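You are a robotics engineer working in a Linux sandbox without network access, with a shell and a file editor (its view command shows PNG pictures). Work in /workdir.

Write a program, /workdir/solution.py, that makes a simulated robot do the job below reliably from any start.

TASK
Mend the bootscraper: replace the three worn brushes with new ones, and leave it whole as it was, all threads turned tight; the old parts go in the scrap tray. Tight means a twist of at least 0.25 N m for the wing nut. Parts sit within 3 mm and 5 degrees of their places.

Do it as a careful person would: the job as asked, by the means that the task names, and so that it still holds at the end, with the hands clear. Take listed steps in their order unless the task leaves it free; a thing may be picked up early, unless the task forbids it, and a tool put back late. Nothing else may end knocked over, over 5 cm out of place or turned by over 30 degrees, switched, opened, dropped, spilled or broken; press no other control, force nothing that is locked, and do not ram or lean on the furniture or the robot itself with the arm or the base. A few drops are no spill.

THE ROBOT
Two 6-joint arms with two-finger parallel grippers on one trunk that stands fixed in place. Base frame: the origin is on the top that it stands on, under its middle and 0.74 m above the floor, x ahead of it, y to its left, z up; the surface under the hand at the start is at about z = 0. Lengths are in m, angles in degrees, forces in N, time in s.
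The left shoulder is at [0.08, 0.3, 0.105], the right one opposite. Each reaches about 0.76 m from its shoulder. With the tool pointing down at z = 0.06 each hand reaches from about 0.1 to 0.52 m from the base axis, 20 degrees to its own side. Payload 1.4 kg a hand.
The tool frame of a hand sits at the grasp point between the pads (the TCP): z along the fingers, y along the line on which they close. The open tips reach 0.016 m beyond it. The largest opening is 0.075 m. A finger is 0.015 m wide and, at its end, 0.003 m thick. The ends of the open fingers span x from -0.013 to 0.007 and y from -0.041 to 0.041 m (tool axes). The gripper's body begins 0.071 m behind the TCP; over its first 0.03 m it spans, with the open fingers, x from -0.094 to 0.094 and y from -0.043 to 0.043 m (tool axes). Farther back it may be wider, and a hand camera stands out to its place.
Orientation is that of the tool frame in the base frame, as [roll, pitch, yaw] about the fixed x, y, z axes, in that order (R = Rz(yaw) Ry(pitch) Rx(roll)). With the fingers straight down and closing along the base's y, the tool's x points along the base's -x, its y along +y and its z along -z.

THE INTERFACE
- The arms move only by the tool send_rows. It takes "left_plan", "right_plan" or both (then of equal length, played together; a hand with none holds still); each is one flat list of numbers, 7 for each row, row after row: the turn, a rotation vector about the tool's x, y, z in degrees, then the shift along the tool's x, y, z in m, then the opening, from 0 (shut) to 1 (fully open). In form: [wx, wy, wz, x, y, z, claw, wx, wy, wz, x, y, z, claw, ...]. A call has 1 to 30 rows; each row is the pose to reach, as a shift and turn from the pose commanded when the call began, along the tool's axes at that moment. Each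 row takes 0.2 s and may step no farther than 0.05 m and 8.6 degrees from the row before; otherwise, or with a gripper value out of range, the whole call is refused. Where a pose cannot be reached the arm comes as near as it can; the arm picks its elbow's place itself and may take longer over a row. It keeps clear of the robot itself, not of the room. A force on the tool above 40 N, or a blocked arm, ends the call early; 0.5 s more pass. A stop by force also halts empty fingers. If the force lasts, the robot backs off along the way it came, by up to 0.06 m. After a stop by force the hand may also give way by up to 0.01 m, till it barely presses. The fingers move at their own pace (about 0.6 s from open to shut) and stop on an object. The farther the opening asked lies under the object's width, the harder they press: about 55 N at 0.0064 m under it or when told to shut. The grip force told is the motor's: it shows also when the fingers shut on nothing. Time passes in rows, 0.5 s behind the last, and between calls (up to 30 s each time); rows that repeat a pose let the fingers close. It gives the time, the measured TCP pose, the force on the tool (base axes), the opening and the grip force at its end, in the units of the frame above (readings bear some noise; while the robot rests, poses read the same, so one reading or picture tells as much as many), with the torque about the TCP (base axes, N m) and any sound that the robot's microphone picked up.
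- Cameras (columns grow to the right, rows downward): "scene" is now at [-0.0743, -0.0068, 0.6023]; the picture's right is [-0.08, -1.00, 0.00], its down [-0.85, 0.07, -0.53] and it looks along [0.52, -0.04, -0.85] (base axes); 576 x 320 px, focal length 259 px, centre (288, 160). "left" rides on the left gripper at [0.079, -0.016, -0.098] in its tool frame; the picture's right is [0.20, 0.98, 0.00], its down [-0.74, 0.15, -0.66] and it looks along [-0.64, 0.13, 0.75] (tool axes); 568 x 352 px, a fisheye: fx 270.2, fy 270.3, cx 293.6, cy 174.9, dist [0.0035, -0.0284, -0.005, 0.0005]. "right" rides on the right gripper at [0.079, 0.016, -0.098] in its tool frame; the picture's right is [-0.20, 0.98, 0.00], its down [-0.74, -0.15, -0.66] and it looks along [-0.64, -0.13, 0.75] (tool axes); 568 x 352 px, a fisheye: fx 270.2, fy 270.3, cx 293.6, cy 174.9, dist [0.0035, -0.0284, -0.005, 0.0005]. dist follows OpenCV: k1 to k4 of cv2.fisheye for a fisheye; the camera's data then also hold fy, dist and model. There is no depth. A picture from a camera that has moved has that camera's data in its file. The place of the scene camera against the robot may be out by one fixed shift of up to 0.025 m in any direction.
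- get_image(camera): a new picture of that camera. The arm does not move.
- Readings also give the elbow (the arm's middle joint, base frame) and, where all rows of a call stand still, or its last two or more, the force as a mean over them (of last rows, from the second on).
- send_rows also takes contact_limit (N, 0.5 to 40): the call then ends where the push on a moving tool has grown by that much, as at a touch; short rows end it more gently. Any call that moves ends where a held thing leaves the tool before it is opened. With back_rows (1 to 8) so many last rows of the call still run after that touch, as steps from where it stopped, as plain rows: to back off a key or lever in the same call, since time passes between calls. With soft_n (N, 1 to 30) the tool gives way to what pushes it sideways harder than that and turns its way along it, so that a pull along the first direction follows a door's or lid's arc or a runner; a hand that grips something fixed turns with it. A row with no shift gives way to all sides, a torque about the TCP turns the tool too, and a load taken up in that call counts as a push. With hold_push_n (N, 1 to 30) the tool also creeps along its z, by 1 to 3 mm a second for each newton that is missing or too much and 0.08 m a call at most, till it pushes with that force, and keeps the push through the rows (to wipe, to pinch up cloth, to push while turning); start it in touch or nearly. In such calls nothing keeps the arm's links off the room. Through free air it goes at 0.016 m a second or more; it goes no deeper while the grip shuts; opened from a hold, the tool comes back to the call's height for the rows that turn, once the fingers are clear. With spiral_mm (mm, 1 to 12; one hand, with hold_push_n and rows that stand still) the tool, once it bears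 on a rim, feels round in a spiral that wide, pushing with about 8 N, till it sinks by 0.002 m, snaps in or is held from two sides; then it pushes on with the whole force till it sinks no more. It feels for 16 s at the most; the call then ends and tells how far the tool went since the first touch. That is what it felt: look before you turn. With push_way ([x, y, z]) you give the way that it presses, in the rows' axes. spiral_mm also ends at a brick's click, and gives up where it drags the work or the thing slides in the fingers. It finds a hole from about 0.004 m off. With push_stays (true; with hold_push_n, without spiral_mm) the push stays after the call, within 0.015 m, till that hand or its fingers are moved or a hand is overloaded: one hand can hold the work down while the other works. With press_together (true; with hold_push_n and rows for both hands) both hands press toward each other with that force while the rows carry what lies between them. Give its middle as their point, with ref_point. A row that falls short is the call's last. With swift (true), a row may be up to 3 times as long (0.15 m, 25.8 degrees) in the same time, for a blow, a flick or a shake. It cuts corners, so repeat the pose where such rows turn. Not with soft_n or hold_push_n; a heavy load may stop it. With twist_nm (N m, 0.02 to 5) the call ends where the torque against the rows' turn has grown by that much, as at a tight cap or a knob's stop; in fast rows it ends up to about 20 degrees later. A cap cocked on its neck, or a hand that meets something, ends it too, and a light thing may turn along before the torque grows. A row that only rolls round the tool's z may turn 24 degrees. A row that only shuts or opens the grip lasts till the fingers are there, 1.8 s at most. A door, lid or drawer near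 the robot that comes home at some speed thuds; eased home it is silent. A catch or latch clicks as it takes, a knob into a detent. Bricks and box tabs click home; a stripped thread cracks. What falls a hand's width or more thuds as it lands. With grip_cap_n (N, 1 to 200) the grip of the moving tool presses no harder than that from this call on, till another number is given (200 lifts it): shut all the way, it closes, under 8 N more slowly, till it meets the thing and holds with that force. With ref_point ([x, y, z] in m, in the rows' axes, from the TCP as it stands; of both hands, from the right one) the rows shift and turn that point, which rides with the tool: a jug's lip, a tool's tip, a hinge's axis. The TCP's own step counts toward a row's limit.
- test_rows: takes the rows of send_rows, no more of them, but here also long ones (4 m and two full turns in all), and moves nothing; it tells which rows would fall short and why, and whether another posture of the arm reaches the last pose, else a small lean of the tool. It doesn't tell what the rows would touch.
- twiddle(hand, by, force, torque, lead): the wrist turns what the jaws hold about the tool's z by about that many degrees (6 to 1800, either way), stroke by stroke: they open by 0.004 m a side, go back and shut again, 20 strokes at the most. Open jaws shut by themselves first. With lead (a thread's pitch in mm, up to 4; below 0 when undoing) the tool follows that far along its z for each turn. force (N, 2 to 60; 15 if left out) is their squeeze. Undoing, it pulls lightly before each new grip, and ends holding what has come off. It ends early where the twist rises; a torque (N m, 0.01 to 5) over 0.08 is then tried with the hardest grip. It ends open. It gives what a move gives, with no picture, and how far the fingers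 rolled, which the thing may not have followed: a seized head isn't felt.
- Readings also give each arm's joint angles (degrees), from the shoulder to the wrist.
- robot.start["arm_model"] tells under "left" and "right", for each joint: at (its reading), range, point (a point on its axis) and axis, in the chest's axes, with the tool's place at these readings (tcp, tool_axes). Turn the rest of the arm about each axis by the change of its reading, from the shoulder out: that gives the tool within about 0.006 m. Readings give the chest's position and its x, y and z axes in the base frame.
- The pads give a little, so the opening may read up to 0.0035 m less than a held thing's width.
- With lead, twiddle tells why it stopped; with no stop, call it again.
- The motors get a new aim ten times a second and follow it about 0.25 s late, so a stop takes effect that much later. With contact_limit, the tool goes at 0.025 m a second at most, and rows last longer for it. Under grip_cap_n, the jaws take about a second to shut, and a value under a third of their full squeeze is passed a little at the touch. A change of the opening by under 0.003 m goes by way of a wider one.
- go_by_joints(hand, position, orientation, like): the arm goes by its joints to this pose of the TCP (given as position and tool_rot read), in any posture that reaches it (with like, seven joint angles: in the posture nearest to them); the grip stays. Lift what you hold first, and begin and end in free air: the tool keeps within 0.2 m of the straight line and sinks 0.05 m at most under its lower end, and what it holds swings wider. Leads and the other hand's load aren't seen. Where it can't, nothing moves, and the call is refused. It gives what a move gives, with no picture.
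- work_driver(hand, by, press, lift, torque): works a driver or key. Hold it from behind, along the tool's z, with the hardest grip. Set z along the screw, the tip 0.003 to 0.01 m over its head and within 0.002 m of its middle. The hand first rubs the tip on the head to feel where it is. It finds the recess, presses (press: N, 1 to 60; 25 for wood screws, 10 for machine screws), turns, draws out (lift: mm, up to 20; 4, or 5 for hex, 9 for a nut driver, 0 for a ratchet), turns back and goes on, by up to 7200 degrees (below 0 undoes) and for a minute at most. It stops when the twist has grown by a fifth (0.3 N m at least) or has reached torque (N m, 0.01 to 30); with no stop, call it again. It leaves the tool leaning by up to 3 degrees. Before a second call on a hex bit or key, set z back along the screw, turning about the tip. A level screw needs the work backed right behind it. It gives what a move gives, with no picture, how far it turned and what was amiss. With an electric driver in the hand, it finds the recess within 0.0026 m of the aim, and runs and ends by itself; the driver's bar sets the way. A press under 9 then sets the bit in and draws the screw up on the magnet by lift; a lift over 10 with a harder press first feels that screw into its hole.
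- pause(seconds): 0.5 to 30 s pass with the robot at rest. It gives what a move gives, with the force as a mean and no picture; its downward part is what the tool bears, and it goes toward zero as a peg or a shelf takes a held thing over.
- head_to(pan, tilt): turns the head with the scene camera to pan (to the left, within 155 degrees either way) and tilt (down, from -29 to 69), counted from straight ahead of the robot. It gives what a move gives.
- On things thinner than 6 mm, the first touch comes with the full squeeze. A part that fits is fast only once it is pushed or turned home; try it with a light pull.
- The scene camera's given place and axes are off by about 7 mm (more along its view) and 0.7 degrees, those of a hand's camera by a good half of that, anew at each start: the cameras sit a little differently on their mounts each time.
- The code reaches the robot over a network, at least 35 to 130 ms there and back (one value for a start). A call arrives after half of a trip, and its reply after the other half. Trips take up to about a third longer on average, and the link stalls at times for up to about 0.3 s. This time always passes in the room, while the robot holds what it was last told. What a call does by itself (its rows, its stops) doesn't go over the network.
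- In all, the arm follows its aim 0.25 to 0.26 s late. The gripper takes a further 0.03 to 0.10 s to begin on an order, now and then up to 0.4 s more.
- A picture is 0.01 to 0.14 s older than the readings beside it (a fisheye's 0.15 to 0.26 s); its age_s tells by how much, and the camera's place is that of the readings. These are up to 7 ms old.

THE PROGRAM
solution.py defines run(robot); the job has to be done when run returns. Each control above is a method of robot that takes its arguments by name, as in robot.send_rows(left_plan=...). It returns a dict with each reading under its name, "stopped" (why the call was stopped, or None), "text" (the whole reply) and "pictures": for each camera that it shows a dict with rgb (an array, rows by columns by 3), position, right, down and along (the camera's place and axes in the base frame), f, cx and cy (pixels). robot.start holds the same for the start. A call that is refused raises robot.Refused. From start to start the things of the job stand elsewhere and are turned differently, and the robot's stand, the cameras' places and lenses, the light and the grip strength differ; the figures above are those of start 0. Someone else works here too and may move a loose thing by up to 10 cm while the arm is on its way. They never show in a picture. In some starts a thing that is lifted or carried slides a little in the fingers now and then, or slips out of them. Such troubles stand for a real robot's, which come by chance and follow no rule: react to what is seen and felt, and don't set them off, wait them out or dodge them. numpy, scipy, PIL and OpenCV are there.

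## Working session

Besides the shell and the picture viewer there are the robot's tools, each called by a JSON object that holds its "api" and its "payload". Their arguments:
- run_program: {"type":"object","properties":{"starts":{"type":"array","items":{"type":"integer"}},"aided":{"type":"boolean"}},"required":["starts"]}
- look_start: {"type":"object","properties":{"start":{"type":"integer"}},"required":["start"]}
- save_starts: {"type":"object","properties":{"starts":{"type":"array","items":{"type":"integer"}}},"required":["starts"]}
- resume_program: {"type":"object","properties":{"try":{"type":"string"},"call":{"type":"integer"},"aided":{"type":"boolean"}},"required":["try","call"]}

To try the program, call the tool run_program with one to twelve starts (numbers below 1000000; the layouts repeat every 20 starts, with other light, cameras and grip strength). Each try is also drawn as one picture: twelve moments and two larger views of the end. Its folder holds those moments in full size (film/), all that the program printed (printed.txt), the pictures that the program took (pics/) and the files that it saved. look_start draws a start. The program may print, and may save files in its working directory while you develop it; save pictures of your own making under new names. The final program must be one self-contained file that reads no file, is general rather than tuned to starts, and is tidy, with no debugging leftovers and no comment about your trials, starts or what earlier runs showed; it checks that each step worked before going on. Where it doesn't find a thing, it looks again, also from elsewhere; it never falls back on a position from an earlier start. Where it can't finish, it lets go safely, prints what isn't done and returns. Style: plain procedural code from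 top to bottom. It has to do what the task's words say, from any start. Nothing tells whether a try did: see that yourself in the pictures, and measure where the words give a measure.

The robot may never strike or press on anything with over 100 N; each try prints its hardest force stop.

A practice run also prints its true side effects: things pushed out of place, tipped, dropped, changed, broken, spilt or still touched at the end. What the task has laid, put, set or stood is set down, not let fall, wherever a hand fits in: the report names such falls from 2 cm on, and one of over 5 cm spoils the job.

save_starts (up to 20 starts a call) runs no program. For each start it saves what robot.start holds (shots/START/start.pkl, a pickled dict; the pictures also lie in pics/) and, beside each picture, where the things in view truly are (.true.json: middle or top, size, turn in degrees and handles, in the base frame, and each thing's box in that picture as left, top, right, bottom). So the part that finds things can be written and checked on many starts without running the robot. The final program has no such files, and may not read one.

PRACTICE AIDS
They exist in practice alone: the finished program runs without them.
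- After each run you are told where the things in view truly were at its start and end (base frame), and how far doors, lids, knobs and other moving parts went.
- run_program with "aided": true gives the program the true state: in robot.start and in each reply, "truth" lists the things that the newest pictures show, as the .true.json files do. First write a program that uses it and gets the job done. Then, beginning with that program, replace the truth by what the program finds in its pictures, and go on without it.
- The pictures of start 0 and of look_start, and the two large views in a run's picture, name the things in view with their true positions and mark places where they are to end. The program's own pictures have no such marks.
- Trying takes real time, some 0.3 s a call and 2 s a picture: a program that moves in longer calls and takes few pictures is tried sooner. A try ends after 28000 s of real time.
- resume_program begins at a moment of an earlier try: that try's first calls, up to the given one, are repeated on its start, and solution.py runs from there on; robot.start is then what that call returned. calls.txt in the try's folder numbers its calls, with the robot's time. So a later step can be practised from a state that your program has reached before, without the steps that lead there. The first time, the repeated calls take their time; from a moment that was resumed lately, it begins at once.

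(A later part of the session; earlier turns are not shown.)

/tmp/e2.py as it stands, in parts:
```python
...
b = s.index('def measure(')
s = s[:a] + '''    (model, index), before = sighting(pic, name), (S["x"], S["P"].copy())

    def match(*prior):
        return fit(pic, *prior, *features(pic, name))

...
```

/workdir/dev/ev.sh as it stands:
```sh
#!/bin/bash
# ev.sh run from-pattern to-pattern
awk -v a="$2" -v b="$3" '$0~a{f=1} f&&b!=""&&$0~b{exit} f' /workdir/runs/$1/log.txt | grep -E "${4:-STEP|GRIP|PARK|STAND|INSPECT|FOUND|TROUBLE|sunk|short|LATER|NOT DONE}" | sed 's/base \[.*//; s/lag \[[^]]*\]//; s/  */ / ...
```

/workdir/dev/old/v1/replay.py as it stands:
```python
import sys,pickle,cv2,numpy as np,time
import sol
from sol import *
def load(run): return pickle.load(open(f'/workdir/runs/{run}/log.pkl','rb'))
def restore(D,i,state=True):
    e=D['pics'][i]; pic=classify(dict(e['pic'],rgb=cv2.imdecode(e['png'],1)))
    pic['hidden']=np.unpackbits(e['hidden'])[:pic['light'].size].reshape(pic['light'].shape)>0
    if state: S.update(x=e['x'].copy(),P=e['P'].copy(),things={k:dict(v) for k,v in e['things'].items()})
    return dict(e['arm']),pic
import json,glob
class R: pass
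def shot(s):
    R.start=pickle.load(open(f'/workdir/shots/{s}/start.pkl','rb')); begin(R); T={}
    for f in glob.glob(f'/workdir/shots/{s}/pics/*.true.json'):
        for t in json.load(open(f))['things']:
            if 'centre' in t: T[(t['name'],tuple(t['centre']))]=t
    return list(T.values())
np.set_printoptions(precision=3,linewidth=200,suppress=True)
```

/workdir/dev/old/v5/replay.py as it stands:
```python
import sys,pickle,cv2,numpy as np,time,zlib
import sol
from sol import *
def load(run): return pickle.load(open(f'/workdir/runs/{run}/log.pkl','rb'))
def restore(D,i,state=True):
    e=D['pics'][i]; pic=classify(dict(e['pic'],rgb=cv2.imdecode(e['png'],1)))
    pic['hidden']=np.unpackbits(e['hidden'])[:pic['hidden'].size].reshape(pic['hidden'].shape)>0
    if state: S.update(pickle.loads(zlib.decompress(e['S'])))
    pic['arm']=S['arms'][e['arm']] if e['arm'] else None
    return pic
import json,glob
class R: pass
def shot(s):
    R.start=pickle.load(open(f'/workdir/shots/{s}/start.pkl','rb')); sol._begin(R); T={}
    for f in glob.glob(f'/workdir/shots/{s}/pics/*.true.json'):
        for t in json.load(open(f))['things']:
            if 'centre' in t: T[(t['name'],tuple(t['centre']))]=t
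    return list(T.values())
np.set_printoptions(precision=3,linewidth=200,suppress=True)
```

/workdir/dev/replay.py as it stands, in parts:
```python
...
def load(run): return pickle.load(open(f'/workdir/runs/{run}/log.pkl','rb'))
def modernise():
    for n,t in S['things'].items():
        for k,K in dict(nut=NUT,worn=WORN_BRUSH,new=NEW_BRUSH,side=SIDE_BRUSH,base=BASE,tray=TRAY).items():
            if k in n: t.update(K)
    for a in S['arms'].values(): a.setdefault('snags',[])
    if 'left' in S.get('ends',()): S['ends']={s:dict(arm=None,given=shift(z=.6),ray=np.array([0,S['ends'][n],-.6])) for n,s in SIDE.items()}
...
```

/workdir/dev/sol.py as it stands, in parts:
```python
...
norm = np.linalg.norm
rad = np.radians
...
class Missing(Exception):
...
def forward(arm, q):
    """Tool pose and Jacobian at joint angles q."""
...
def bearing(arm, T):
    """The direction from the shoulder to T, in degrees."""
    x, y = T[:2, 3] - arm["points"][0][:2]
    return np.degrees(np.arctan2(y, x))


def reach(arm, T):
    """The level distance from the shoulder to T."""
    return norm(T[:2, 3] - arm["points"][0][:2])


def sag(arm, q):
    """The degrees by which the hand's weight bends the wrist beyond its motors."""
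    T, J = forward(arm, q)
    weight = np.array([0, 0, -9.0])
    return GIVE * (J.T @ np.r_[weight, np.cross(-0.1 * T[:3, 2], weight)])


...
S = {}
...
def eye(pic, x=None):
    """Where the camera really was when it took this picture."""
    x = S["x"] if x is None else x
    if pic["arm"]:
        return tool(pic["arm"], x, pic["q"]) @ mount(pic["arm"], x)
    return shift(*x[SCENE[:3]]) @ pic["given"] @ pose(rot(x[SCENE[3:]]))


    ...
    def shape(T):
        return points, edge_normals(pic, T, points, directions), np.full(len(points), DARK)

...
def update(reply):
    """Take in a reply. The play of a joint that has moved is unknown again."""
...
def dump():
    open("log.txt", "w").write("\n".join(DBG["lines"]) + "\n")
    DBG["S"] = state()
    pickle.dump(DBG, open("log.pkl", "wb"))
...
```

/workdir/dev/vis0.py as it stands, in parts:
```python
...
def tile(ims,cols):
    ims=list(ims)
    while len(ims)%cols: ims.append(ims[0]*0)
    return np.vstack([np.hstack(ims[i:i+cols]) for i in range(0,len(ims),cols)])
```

```bash
cd /workdir/dev; ./ev.sh 019_start87 "STEP 12" "did not go" "TRUE|measure|TROUBLE|fit|PHOTO|FOUND|GRIP|spots" 120 | head -30; echo; ./ev.sh 019_start99 "STEP 12" "did not go" "TRUE|measure|TROUBLE|fit|PHOTO|FOUND" 120 | head -22
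```

```text
GRIP left side brush left [-0.004 -0.016 0.046] lean 15 0
PHOTO 50 left
 spots [('0.36', array([241., 492., 0.]), -4)]
 fit 1.00 surprise 0.0 [ 0. 0. -0.] [ 0. -0. 0.]
 fit 0.41 surprise 0.8 [-3.3 3.3 0. ] [-0. -0. 3.1]
 fit 0.41 surprise 0.8 [-3.3 3.3 0.1] [0. 0. 3.1]
 spots [('0.61', array([191., 496., 0.]), -4)]
 fit 1.00 surprise 0.0 [-0. 0. 0.] [ 0. -0. 0.]
 fit 1.00 surprise 0.6 [1.2 0.5 0.1] [ 0. -0. 3.1]
TROUBLE left side brush was not at its place
GRIP left side brush left [-0.004 -0.016 0.046] lean 15 -14
PHOTO 51 left
 spots [('0.79', array([196., 496., 0.]), 0)]
 fit 1.00 surprise 0.0 [-0. 0. -0.] [ 0. 0. -0.]
 fit 0.99 surprise 0.3 [2.4 2.5 0.3] [ 0.1 0. -1.4]
PHOTO 52 left
 fit 0.96 surprise 0.6 [0.5 0.3 0.1] [ 0. -0. 0.1]
 TRUE left side brush [188. 477. 32.] 89.0 0 est-true [10.2 5.3 0. ] 89.7 
 TRUE left side brush [189. 482. 33.] 92.0 10 est-true [ 9.2 5.5 -0.5] -89.4 
 TRUE left side brush [189. 482. 46.] 92.0 11 est-true [9.6 5.4 0.6] -89.2 
PHOTO 53 left
 measure left side brush ['0.53', '0.51', '0.53'] [-0.2 0.2 1.9] [-0.1 1. -0.2] sd [1.5 0.6 0.6]
 fit 0.97 surprise 0.5 [ 0.4 -0.9 -0.3] [ 0. -0. -0.2]
PHOTO 54 left
 measure left side brush ['0.47', '0.47', '0.47'] [-0.2 0. -0. ] [ 0. 0. -0.] sd [1.5 0.6 0.6]
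 fit 0.97 surprise 0.2 [ 0.4 -0.1 0.2] [-0. -0. 0.1]
 TRUE left side brush [331. 27. 151.] 89.0 3 est-true [ 7.2 -0.2 0.7] -89.4 
 TRUE left side brush [329. 27. 134.] 90.0 2 est-true [ 8.1 -0.4 0.2] 89.9 
 TRUE left side brush [333. 23. 136.] 89.0 2 est-true [ 8.1 -0.5 -0.6] -89.3 
 TRUE left side brush [330. 27. 132.] 90.0 2 est-true [8.1 0.3 0.8] 89.9 

PHOTO 68 right
 fit 1.00 surprise 0.0 [ 0. -0. -0.] [-0. -0. -0.]
 fit 0.75 surprise 2.8 [ 6. -0.6 -1.8] [0.2 0.3 2.2]
 fit 0.78 surprise 4.1 [ 6.2 -0.8 -4.4] [0. 0.1 2.1]
PHOTO 69 right
 fit 0.31 surprise 1.8 [-0. 1.2 -0.1] [ 0.1 0. -0. ]
 fit 0.82 surprise 5.6 [-1.7 2.2 -5. ] [0.3 0.3 0. ]
 TRUE left side brush [ 0. -554. 32.] 0.0 0 est-true [ 5.5 -3.3 0. ] -89.7
 TRUE left side brush [ 1. -554. 32.] 0.0 0 est-true [ 4.5 -3.3 0. ] -89.6
 TRUE left side brush [ 1. -555. 44.] 0.0 0 est-true [ 4.2 -4.3 0.6] -89.5
PHOTO 70 right
 measure left side brush ['0.49', '0.49', '0.49'] [ 0.2 -0.2 -0.8] [ 0.1 -0. -0.2] sd [0.7 0.5 0.7]
 fit 0.76 surprise 0.6 [1.7 1.5 0.6] [ 0.1 -0.2 -0.1]
 fit 0.99 surprise 1.6 [1.3 0.5 2.9] [ 0.1 -0.1 -0.1]
PHOTO 71 right
 measure left side brush ['0.48', '0.48', '0.47'] [ 0.7 -0.2 -0.5] [ 0.1 0.4 -0.2] sd [0.5 0.5 0.6]
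 fit 0.93 surprise 0.3 [-0.4 0.1 -0.4] [ 0.1 0. -0. ]
 TRUE left side brush [334. -16. 147.] 90.0 1 est-true [-0.9 -3.4 3.9] -89.5 
 TRUE left side brush [334. -17. 131.] 90.0 0 est-true [-1.5 -3.4 3.4] -89.5 
 TRUE left side brush [336. -15. 131.] 91.0 0 est-true [-1.3 -3.1 3.3] 89.8 
 TRUE left side brush [336. -16. 131.] 90.0 0 est-true [-0.6 -2.8 3.2] -89.6 
 TRUE left side brush [334. -17. 131.] 90.0 1 est-true [-1. -3. 3.9] -89.7 
```

```bash
cd /workdir/dev; cat > t_kin_collect.py <<'E'
from replay import *
rows=[]; arms={}
for r in sorted(glob.glob('../runs/01[789]*')):
    run=r.split('/')[-1]; D=load(run)
    S.update(pickle.loads(D['S'])); modernise(); g=0; last=None
    for n,a in S['arms'].items(): arms[run,n]={k:a[k] for k in ('chest','axes','points','at','tool','index','side','name')}; arms[run,n]['x']=S['x'][a['index']]
    for m in D['moves']:
        key=(m['name'],m['load'])
        if key!=last: g+=1; last=key
        if not m['load'] or not m['truth']: continue
        name=m['load']; k={"new": "green", "wor": "worn"}.get(name[:3], "wing" if "nut" in name else "black")
        ts=[t for t in m['truth'] if t['name'].startswith(k)]
        if not ts: continue
        t=min(ts,key=lambda t:norm(m['tool'][:3,3]-t['centre']))
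        if norm(m['tool'][:3,3]-t['centre'])>.07: continue
        rows.append(dict(run=run,arm=m['name'],g=g,kind=k,q=m['q'],aim=m['qs'],c=np.array(t['centre']),F=m['F'],tilt=t['tilt'],yaw=t['yaw'],tool=m['tool'],t=m['t']))
pickle.dump((rows,arms),open('/tmp/kin.pkl','wb')); print(len(rows),len(arms))
a=arms[run,'left']; b=arms[run,'right']; print(a['points'],a['axes'],a['at'],a['tool'][:3,3]); print(b['points'],b['axes'],b['at'],b['tool'][:3,3])
X=np.array([v['x'] for (r,n),v in arms.items() if n=='right']); print('right mean',X.mean(0).round(3)); print('sd',X.std(0).round(3))
X=np.array([v['x'] for (r,n),v in arms.items() if n=='left']); print('left mean',X.mean(0).round(3)); print('sd',X.std(0).round(3))
E
python3 t_kin_collect.py
```

```text
3211 64
[[ 0.06   0.3   -0.041]
 [ 0.08   0.3    0.   ]
 [ 0.193  0.299  0.239]
 [ 0.445  0.296  0.248]
 [ 0.483  0.296  0.173]
 [ 0.443  0.296  0.138]] [[ 0.     0.    -1.   ]
 [ 0.009  1.     0.   ]
 [ 0.009  1.     0.   ]
 [ 0.009  1.     0.   ]
 [ 1.    -0.01  -0.017]
 [ 0.017  0.007  1.   ]] [ 0.54 25.29 76.46 79.24 89.58  0.69] [0.397 0.295 0.008]
[[ 0.06  -0.3   -0.041]
 [ 0.08  -0.3    0.   ]
 [ 0.197 -0.299  0.237]
 [ 0.449 -0.296  0.253]
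 [ 0.486 -0.296  0.178]
 [ 0.446 -0.296  0.144]] [[ 0.     0.     1.   ]
 [-0.009  1.     0.   ]
 [-0.009  1.     0.   ]
 [-0.009  1.     0.   ]
 [-1.    -0.009  0.026]
 [-0.026  0.007 -1.   ]] [ 0.53 26.3  73.7  81.47 89.6   0.6 ] [ 0.399 -0.295  0.014]
right mean [ 0.247  0.249  0.034  1.243  0.476 -0.019 -0.     0.     0.     0.     0.    -0.     0.006 -0.    -0.005  0.001 -0.015 -0.    -0.    -0.001 -0.003 -0.     0.   ]
sd [0.449 0.498 0.312 2.893 1.62  1.756 0.002 0.    0.    0.    0.002 0.003 0.012 0.004 0.003 0.009 0.008 0.003 0.002 0.004 0.003 0.004 0.003]
left mean [-0.145  0.43  -0.15   0.008 -0.067 -0.535 -0.    -0.    -0.     0.     0.    -0.     0.001 -0.001 -0.002  0.002 -0.011  0.     0.    -0.    -0.002  0.     0.001]
sd [0.415 0.418 0.264 2.137 1.643 2.969 0.    0.    0.    0.    0.001 0.    0.009 0.004 0.003 0.004 0.007 0.002 0.003 0.005 0.003 0.002 0.002]
```

```bash
cd /workdir/dev; cat > t_kin.py <<'E'
from replay import *
import scipy.sparse as sp, scipy.sparse.linalg as sl
rows,arms=pickle.load(open('/tmp/kin.pkl','rb'))
rest={'green':(19,23,27),'worn':(19,23,27),'wing':(11,),'black':(32,54)}
R_=[]
for r in rows:
    z=1000*r['c'][2]
    if r['kind']=='wing' and (z<14 or 95<z<114): continue
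    if r['kind']=='black' and (z<36 or (z<135 and abs(r['c'][0]-.36)<.035 and abs(r['c'][1])<.3)): continue
    if r['kind'] in('green','worn') and z<45: continue
    if r['tilt']>4: continue
    R_.append(r)
print(len(R_))
A={k:i for i,k in enumerate(arms)}; G={k:i for i,k in enumerate(sorted({(r['run'],r['g']) for r in R_}))}
W={'wing':.2,'black':2.5,'green':1,'worn':1}
def feats(r,a):
    T,J=forward(a,r['q']); c=T[:3,3]+T[:3,2]*.005; Jp=J[:3]*np.pi/180
    sh=a['points'][0]; loc=np.c_[Jp,np.eye(3),np.cross([1,0,0],c-sh),np.cross([0,1,0],c-sh)]
    b=rad(bearing(a,T)); out=np.array([np.cos(b),np.sin(b),0]); side=np.array([-np.sin(b),np.cos(b),0])*a['side']; rc=reach(a,T)-.33; up=np.array([0,0,1.])
    tau=J[:3].T@np.array([0,0,-1.])
    g={'q1 sag':Jp[:,1]*tau[1]*20,'q2 sag':Jp[:,2]*tau[2]*20,'q1 load':Jp[:,1]*tau[1]*W[r['kind']],'q3 sag':Jp[:,3]*sag(a,r['q'])[3],'q4 sag':Jp[:,4]*sag(a,r['q'])[4],
       'tilty':loc[:,10]*.01,'tiltx':loc[:,9]*.01*a['side'],'q1':Jp[:,1],'q2':Jp[:,2],'q3':Jp[:,3],'q0 scale':Jp[:,0]*r['q'][0]*.01,
       'z r2':up*rc**2*.1,'out r':out*rc*.01,'z z':up*c[2]*.01}
    return T,loc,g
F=[feats(r,arms[r['run'],r['arm']]) for r in R_]
def solve(names,sd_arm,show=True):
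    n=len(A)*11+len(G)*3+len(names); M=sp.lil_matrix((3*len(R_)+n,n)); y=np.zeros(3*len(R_)+n)
    for i,(r,(T,loc,g)) in enumerate(zip(R_,F)):
        ia=A[r['run'],r['arm']]*11; ig=len(A)*11+3*G[r['run'],r['g']]
        M[3*i:3*i+3,ia:ia+11]=loc; M[3*i:3*i+3,ig:ig+3]=T[:3,:3]
        for k,nm in enumerate(names): M[3*i:3*i+3,n-len(names)+k]=g[nm][:,None]
        y[3*i:3*i+3]=r['c']-T[:3,3]
    sd=np.r_[np.tile(sd_arm,len(A)),np.tile([.03,.003,.03],len(G)),[10]*len(names)]
    M[3*len(R_):,:]=sp.diags(.0007/sd); M=M.tocsr(); w=np.ones(M.shape[0])
    for it in range(4):
        N=(M.T@sp.diags(w)@M).tocsc(); x=sl.spsolve(N,M.T@(w*y)); e=(y-M@x)[:3*len(R_)].reshape(-1,3)
        w[:3*len(R_)]=np.repeat(1/(1+(norm(e,axis=1)/.002)**2),3)
    X=x[:len(A)*11].reshape(-1,11); used=[A[k] for k in A if sum((r['run'],r['arm'])==k for r in R_)>25]
    print('median abs mm',(1000*np.median(abs(e),0)).round(2),'rms',(1000*np.sqrt(np.average(e**2,0,w[:3*len(R_):3]))).round(2),dict(zip(names,x[n-len(names):].round(2).tolist())))
    if show:
        for sdn in 'left','right':
            u=[A[k] for k in A if A[k] in used and k[1]==sdn]; print(sdn,len(u),'mean',X[u].mean(0).round(3),'sd',X[u].std(0).round(3))
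    return X,e
sd=np.r_[.8,.8,.8,3,2.5,3.5,[.01]*3,.012,.012]
solve([],sd)
for nm in (['q1 sag'],['q2 sag'],['q1 load'],['q3 sag','q4 sag'],['q0 scale'],['z r2'],['out r'],['z z']): solve(nm,sd,False)
solve(list(F[0][2]),sd)
E
python3 t_kin.py
```

```text
1516
median abs mm [0.21 0.22 0.24] rms [0.31 0.35 0.45] {}
left 10 mean [-0.089  0.704 -0.101 -0.834  0.252  0.911 -0.003 -0.001 -0.002  0.    -0.011] sd [0.444 0.242 0.303 2.716 2.13  2.763 0.011 0.006 0.002 0.004 0.005]
right 18 mean [ 0.068  0.921 -0.046  1.059  0.299 -0.211  0.006  0.    -0.004 -0.    -0.017] sd [0.518 0.323 0.356 2.586 1.861 1.458 0.009 0.003 0.002 0.004 0.006]
median abs mm [0.22 0.23 0.23] rms [0.31 0.35 0.43] {'q1 sag': 0.06}
median abs mm [0.21 0.22 0.24] rms [0.31 0.35 0.45] {'q2 sag': 0.01}
median abs mm [0.21 0.22 0.24] rms [0.31 0.35 0.45] {'q1 load': 0.12}
median abs mm [0.21 0.22 0.23] rms [0.31 0.35 0.45] {'q3 sag': 0.88, 'q4 sag': 1.12}
median abs mm [0.21 0.22 0.23] rms [0.31 0.35 0.45] {'q0 scale': 0.05}
median abs mm [0.21 0.22 0.23] rms [0.31 0.35 0.44] {'z r2': -0.33}
median abs mm [0.21 0.22 0.24] rms [0.31 0.35 0.45] {'out r': -0.03}
median abs mm [0.21 0.22 0.24] rms [0.31 0.35 0.44] {'z z': 0.48}
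median abs mm [0.21 0.22 0.22] rms [0.31 0.35 0.43] {'q1 sag': -0.0, 'q2 sag': 0.11, 'q1 load': 0.01, 'q3 sag': -0.35, 'q4 sag': 0.22, 'tilty': -1.67, 'tiltx': 0.03, 'q1': 1.05, 'q2': -0.77, 'q3': 0.78, 'q0 scale': 0.05, 'z r2': -0.29, 'out r': 0.02, 'z z': 0.01}
left 10 mean [-0.097 -0.059  0.021 -1.489  0.273  0.907 -0.002 -0.001 -0.001 -0.     0.002] sd [0.444 0.168 0.301 2.734 2.128 2.788 0.011 0.006 0.002 0.004 0.005]
right 18 mean [ 0.075  0.105  0.021  0.448  0.312 -0.197  0.006  0.    -0.003  0.    -0.002] sd [0.524 0.333 0.354 2.558 1.873 1.457 0.009 0.003 0.002 0.004 0.006]
```

```bash
cd /workdir/dev; ls; wc -l a_geom.py b_vision.py c_parts.py c_arm.py d_track.py e_move.py f_find.py f_search.py g_handle.py h_job.py x5.py z_debug.py; cat build.sh; cat ev.sh; cat mocks.sh
```

```text
V.npy
a_geom.py
b_vision.py
build.sh
c_arm.py
c_parts.py
d_track.py
dims.py
e1.py
e2.py
e3.py
e4.py
e5.py
e_move.py
ed.py
ev.sh
f_find.py
f_search.py
fits.pkl
fits2.pkl
g_handle.py
h_job.py
kin.py
mkres.py
mock.py
mock2.py
mocks.sh
mont.py
old
ov.py
replay.py
sol.py
t_ask.py
t_b2.py
t_b3.py
t_ba.py
t_ba_collect.py
t_batch.py
t_cal.py
t_cal2.py
t_cal3.py
t_chk.py
t_close.py
t_collect.py
t_cover.py
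t_dbg.py
t_elbow.py
t_ends.py
t_far.py
t_far2.py
t_h2.py
t_hole.py
t_hunch.py
t_insp.py
t_kin.py
t_kin_collect.py
t_lag.py
t_load.py
t_loc.py
t_loc2.py
t_loose.py
t_nut.py
t_nutcrop.py
t_nutput.py
t_nutviews.py
t_q.py
t_rail.py
t_see.py
t_sideput.py
t_survey.py
t_table.py
t_tint.py
t_tray.py
t_tray2.py
t_tuft.py
t_up.py
t_way.py
t_worn.py
view.py
vis0.py
vis1.py
x1.py
x2.py
x3.py
x4.py
x5.py
x6.py
x7.py
x8.py
x9.py
x_none.py
z_debug.py
    93 a_geom.py
   317 b_vision.py
    57 c_parts.py
    82 c_arm.py
   258 d_track.py
   361 e_move.py
   189 f_find.py
   202 f_search.py
   401 g_handle.py
   188 h_job.py
     2 x5.py
    77 z_debug.py
  2227 total
#!/bin/bash
cd /workdir/dev; cat a_geom.py b_vision.py c_parts.py c_arm.py d_track.py e_move.py f_find.py f_search.py g_handle.py h_job.py "$@" z_debug.py > ../solution.py; cp ../solution.py sol.py; python3 -c "import sol"
#!/bin/bash
# ev.sh run from-pattern to-pattern
awk -v a="$2" -v b="$3" '$0~a{f=1} f&&b!=""&&$0~b{exit} f' /workdir/runs/$1/log.txt | grep -E "${4:-STEP|GRIP|PARK|STAND|INSPECT|FOUND|TROUBLE|sunk|short|LATER|NOT DONE}" | sed 's/base \[.*//; s/lag \[[^]]*\]//; s/  */ /g; s/ the / /g' | cut -c1-${5:-130} | awk '/^ (sunk|short)/{printf "%s",$0; s=1; next} {if(s) print ""; s=0; print}'
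#!/bin/bash
# mocks.sh seed "a b c" "d e f"
cd /workdir/dev; (OMP_NUM_THREADS=1 python3 mock.py $1 $2 > /tmp/a.txt 2>&1 &  OMP_NUM_THREADS=1 python3 mock.py $1 $3 > /tmp/b.txt 2>&1; wait); cat /tmp/a.txt /tmp/b.txt
```

```bash
cd /workdir/dev; cat d_track.py
```

```text
# ---------------------------------------------------------------- what is where
# One Kalman filter holds the errors of both arms and of the scene camera, and the places (x, y, yaw) of the things.
# For each arm: joint offsets, play in the joints, the shift and tilt of its stand, and the camera's place on its mount.

OFFSETS, PLAY, SHIFT, TILT, CAMERA = slice(0, 6), slice(6, 12), slice(12, 15), slice(15, 17), slice(17, 23)
SCENE = np.arange(46, 52)
PLAY_SD = np.array([0.07, 0.05, 0.05, 0.08, 0.12, 0.1])
ARM_SD = np.r_[0.8, 0.4, 0.4, 3, 2.5, 3.5, PLAY_SD, [0.03] * 3, [0.012] * 2, [0.0035] * 3, [0.004] * 3]
MISFIT_SD = np.r_[0, 0, 0, 0.4, 0.4, 0.4, [0] * 6, [0.002] * 3, [0] * 8, 0.001, 0.001, 0.4]
SCENE_SD = np.r_[[0.016] * 3, [0.008] * 3]
SIGHT_SD = np.r_[[0.00015] * 3, [0.0012] * 3]
MOUNT = {"left": pose(rot([-0.5998, -0.4878, 1.3035]), [0.0786, -0.0162, -0.0973]),
         "right": pose(rot([-0.5153, -0.6327, 1.6894]), [0.0786, 0.0162, -0.0973])}

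# A finger in mm, measured from its pad: two hulls around it, and the edges that the camera sees against the table.
FINGER_HULLS = [[(-8, 0, 16), (8, 0, 16), (8, 3, 16), (-8, 3, 16), (8, 8, -12), (8, 0, -12), (-28, 0, -12)],
                [(8, 8, -12), (8, 0, -12), (-28, 0, -12), (8, 26, -55), (12, 26, -72), (9, 0, -72), (-52, 0, -47),
                 (-40, 28, -63)]]
FINGER_EDGES = [([(-4.0, 0, 15.9), (-14.1, 0, 5.5), (-40.7, 0, -31.6)], [(7, 1.5, 18.8), (7, 7.1, -11.9), (7, 21.8, -47.3)]),
                ([(-4.1, 0, 17.1), (-15.4, 0, 7.1), (-36.6, 0, -34.1)], [(7, 1.0, 21.1), (7, 7.1, -12.4), (7, 23.0, -50.3)])]

S = {}


def begin(robot):
    """Set up the filter. The arms' readings of the tool's position are right in their rest posture."""
    S.update(robot=robot, things={}, x=np.zeros(52), P=np.diag(np.r_[ARM_SD, ARM_SD, SCENE_SD] ** 2))
    S["arms"] = {name: new_arm(robot.start, name) for name in SIDE}
    for k, arm in enumerate(S["arms"].values()):
        arm.update(index=23 * k + np.arange(23), load=None, home=False, snags=[])
        confirm(lambda x: tool(arm, x), arm["index"], np.array([0.002, 0.002, 0.002, 1, 1, 1]))


def mount(arm, x=None):
    return MOUNT[arm["name"]] @ nudge((S["x"] if x is None else x)[arm["index"]][CAMERA])


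def stand(arm, errors):
    R, shoulder = rot([*errors[TILT], 0]), arm["points"][0]
    return pose(R, errors[SHIFT] + shoulder - R @ shoulder)


def tool(arm, x=None, q=None):
    """Where the tool really is."""
    errors = (S["x"] if x is None else x)[arm["index"]]
    return stand(arm, errors) @ forward(arm, (arm["q"] if q is None else q) + errors[OFFSETS] + errors[PLAY])[0]


def eye(pic, x=None):
    """Where the camera really was when it took this picture."""
    x = S["x"] if x is None else x
    if pic["arm"]:
        return tool(pic["arm"], x, pic["q"]) @ mount(pic["arm"], x)
    return shift(*x[SCENE[:3]]) @ pic["given"] @ pose(rot(x[SCENE[3:]]))


def joints_for(arm, T, near=None):
    """The joint readings at which the tool is really at T, and the degrees left to the nearest limit.

    A nearly straight elbow counts as a limit, since the arm then sways."""
    errors = S["x"][arm["index"]]
    q, solved = inverse(arm, inv(stand(arm, errors)) @ T, near)
    q = q - errors[OFFSETS] - errors[PLAY]
    return q, min(*(q - arm["range"][:, 0]), *(arm["range"][:, 1] - q), (q[2] - 30) / 6) if solved else -99.0


def enter(name, kind, host=None, seat=None):
    """Enter a thing. Its host is the thing that it sits on, or the hand that holds it, or None; seat is its pose there."""
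    S["things"][name] = dict(kind, name=name, index=len(S["x"]) + np.arange(3), host=host, seat=seat, lost=False,
                             askew=False, misses=0, alarms=0)
    S["x"], S["P"] = np.pad(S["x"], (0, 3)), np.pad(S["P"], (0, 3))


def put(name, T, sd, sd_yaw):
    """Note that a thing lies by itself at T, known to within sd (m) and sd_yaw (degrees)."""
    S["things"][name].update(host=None, rest=inv(flat(T)) @ T)
    i = S["things"][name]["index"]
    S["x"][i] = T[0, 3], T[1, 3], heading(T)
    S["P"][i, :] = S["P"][:, i] = 0
    doubt(name, sd, sd_yaw)


def doubt(name, sd, sd_yaw):
    i = S["things"][name]["index"]
    S["P"][i, i] += np.square([sd, sd, sd_yaw])


def place(name, x=None):
    thing = S["things"][name]
    if thing["host"] in SIDE:
        return tool(S["arms"][thing["host"]], x) @ thing["seat"]
    if thing["host"]:
        return place(thing["host"], x) @ thing["seat"]
    px, py, yaw = (S["x"] if x is None else x)[thing["index"]]
    return shift(px, py) @ turn(z=yaw) @ thing["rest"]


def hosted(host):
    return [name for name, thing in S["things"].items() if thing["host"] == host]


def resting():
    """The things whose places are known and that no hand holds."""
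    return [name for name, thing in S["things"].items() if thing["host"] not in SIDE and not thing["lost"]]


def assembly(name, key="boxes"):
    """The boxes or marks of a thing and of all that sits on it."""
    parts = [S["things"][part] for part in hosted(name)]
    return S["things"][name][key] + [(*b[:3], b[3] * (part["kind"] == "side brush"))
                                     for part in parts for b in moved(part["seat"], part[key])]


def observe(model, index, match, least):
    """Match model(state), a pose in the camera's frame, to a picture. Returns the share matched.

    The filter is updated if that is at least least."""
    prior, H = model(S["x"]), np.zeros((6, len(S["x"])))
    for i in index:
        x = S["x"].copy()
        x[i] += 1e-4
        H[:, i] = unnudge(inv(prior) @ model(x)) / 1e-4
    covariance = H @ S["P"] @ H.T + np.diag(SIGHT_SD ** 2)
    T, after, share = match(prior, covariance)
    change, info = unnudge(inv(prior) @ T), inv(covariance)
    surprise = change @ info @ change
    log("   fit %.2f surprise %.1f" % (share, surprise), (1000 * change[:3]).round(1), np.degrees(change[3:]).round(1))  #D
    if surprise > 60:
        return 0.0
    if share >= least:
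        gain = S["P"] @ H.T @ info
        S["x"] = S["x"] + gain @ change
        S["P"] = S["P"] - gain @ (covariance - after) @ gain.T
    return share


def confirm(model, index, sd):
    """Note that model(state), a pose, is right as it stands to within sd."""
    observe(model, index, lambda prior, covariance: (prior, inv(inv(covariance) + np.diag(sd ** -2.0)), 1.0), 1)


def finger_points(hull, opening, side):
    corners = (np.array(hull) / 1000 + [0, opening / 2, 0]) * [1, side, 1]
    return np.concatenate([(t * corners[:, None] + (1 - t) * corners).reshape(-1, 3) for t in (0.25, 0.5)])


def scene_photo(pic=None):
    pic = classify(dict(pic or S["robot"].get_image(camera="scene")["pictures"]["scene"]))
    u, _, vt = np.linalg.svd(np.c_[pic["right"], pic["down"], pic["along"]])
    pic.update(arm=None, index=SCENE, given=pose(u @ vt, pic["position"]))
    pic["camera"] = eye(pic)
    note_photo(pic)  #D
    return pic


def masked(arm, pic, opening, load):
    """A picture from this hand's camera, with the hand itself and this load masked out."""
    hidden = np.zeros(pic["rgb"].shape[:2], np.uint8)
    solids = [finger_points(hull, opening, side) for hull in FINGER_HULLS for side in (-1, 1)]
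    for points in solids + [apply(load["seat"], cloud([b])) for b in (load["boxes"] if load else [])]:
        uv = pixels(pic, apply(inv(mount(arm)), points))
        cv2.fillConvexPoly(hidden, cv2.convexHull(np.round(uv).astype(np.int32)), 1)
    hidden[292:, 120:480] = 1
    v, u = np.indices(hidden.shape)
    hidden[np.hypot(u - pic["cx"], v - pic["cy"]) > 272] = 1
    return dict(pic, arm=arm, index=arm["index"], q=arm["q"], camera=tool(arm) @ mount(arm),
                hidden=cv2.dilate(hidden, cv2.getStructuringElement(cv2.MORPH_ELLIPSE, (11, 11))) > 0)


def photo(arm):
    """A picture from this hand's camera, once the arm is at rest. It also tells how the load sits in the fingers."""
    update(S["robot"].pause(seconds=0.5))
    check_load(arm)
    pic = classify(dict(S["robot"].get_image(camera=arm["name"])["pictures"][arm["name"]]))
    pic = masked(arm, pic, arm["gap"], None)
    note_photo(pic)  #D
    if arm["load"] and arm["load"]["slides"]:
        see_load(pic)
    return masked(arm, pic, arm["gap"], arm["load"])


def see_fingers(pic):
    """Find the camera's place on the hand from the outline of the open fingers."""
    arm, pic = pic["arm"], dict(pic, hidden=np.zeros_like(pic["hidden"]))
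    points, directions = [], []
    for side, (pad_edge, back_edge) in zip((arm["side"], -arm["side"]), FINGER_EDGES):
        for edge, counts, outward in (pad_edge, (4, 25), -side), (back_edge, (14, 18), side):
            corners = (np.array(edge) / 1000 + [0, arm["gap"] / 2, 0]) * [1, side, 1]
            for a, b, count in zip(corners, corners[1:], counts):
                points += [a + t * (b - a) for t in np.linspace(0, 1, count + 2)[1:-1]]
                directions += [outward * (b - a)] * count
    points, directions = np.array(points), np.array(directions)

    def shape(T):
        return points, edge_normals(pic, T, points, directions), np.full(len(points), DARK)

    return observe(lambda x: inv(mount(arm, x)), arm["index"][CAMERA], lambda *prior: fit(pic, *prior, shape), 0.7) >= 0.7


def surroundings(pic, name):
    """All that is at rest but this thing and what sits on it, in the camera's frame."""
    back = inv(eye(pic))
    return [(back @ place(other), S["things"][other]["boxes"]) for other in resting()
            if name not in (other, S["things"][other]["host"])]


def features(pic, name):
    """Functions from a thing's pose in the camera's frame to its outline and its tufts, with all else in the way."""
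    boxes, others = assembly(name), surroundings(pic, name)
    gaps = S["things"][name]["kind"] == "new brush" and (lambda T: find_gaps(pic, T, [(T, boxes), *others]))
    return lambda T: outline(pic, T, boxes, others), gaps


def sighting(pic, name):
    """A thing's pose in the camera's frame as a function of the state, and the states that it depends on."""
    return lambda x: inv(eye(pic, x)) @ place(name, x), np.r_[pic["index"], S["things"][name]["index"]]


def see(pic, name, least):
    """Find a standing thing in the picture by its outline, near where it is expected. Returns the share matched.

    If it matches clearly better with the arm some mm further off than was thought, that is taken to be so."""
    log("  see", name)  #D
    (model, index), before = sighting(pic, name), (S["x"], S["P"].copy())

    def match(*prior):
        return fit(pic, *prior, *features(pic, name))

    share = observe(model, index, match, least)
    if share < 0.85 and pic["arm"]:
        first, (S["x"], S["P"]) = (S["x"], S["P"]), before
        S["P"][index, index] += MISFIT_SD ** 2
        second = observe(model, index, match, least)
        if second < max(share + 0.08, least):
            S["x"], S["P"] = first
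        share = second if second >= share + 0.08 else share
    return share


def measure(pic, name, sd, drops=(None,)):
    """A part's pose by this picture alone, tried from these depths under its expected place, and the share matched."""
    prior = inv(eye(pic)) @ place(name)
    fits = [fit(pic, prior, np.diag(sd ** 2), *features(pic, name), None if drop is None else prior @ shift(z=-drop))
            for drop in drops]
    T, after, share = max(fits, key=lambda result: result[2])
    change = unnudge(inv(prior) @ T)  #D
    log("  measure", name, ["%.2f" % f[2] for f in fits], (1000 * change[:3]).round(1), np.degrees(change[3:]).round(1), "sd", (1000 * np.sqrt(np.diag(after))[:3]).round(1))  #D
    return eye(pic) @ T, share


def see_load(pic):
    """Measure where a held brush sits in the fingers, since it may have slid down in them."""
    arm, thing = pic["arm"], pic["arm"]["load"]
    T, share = measure(pic, thing["name"], np.r_[0.0015, 0.001, 0.005, 0.01, 0.04, 0.01], thing["slides"])
    if share > (0.6 if thing["kind"] == "new brush" else 0.4):
        thing["seat"] = inv(tool(arm)) @ T
```

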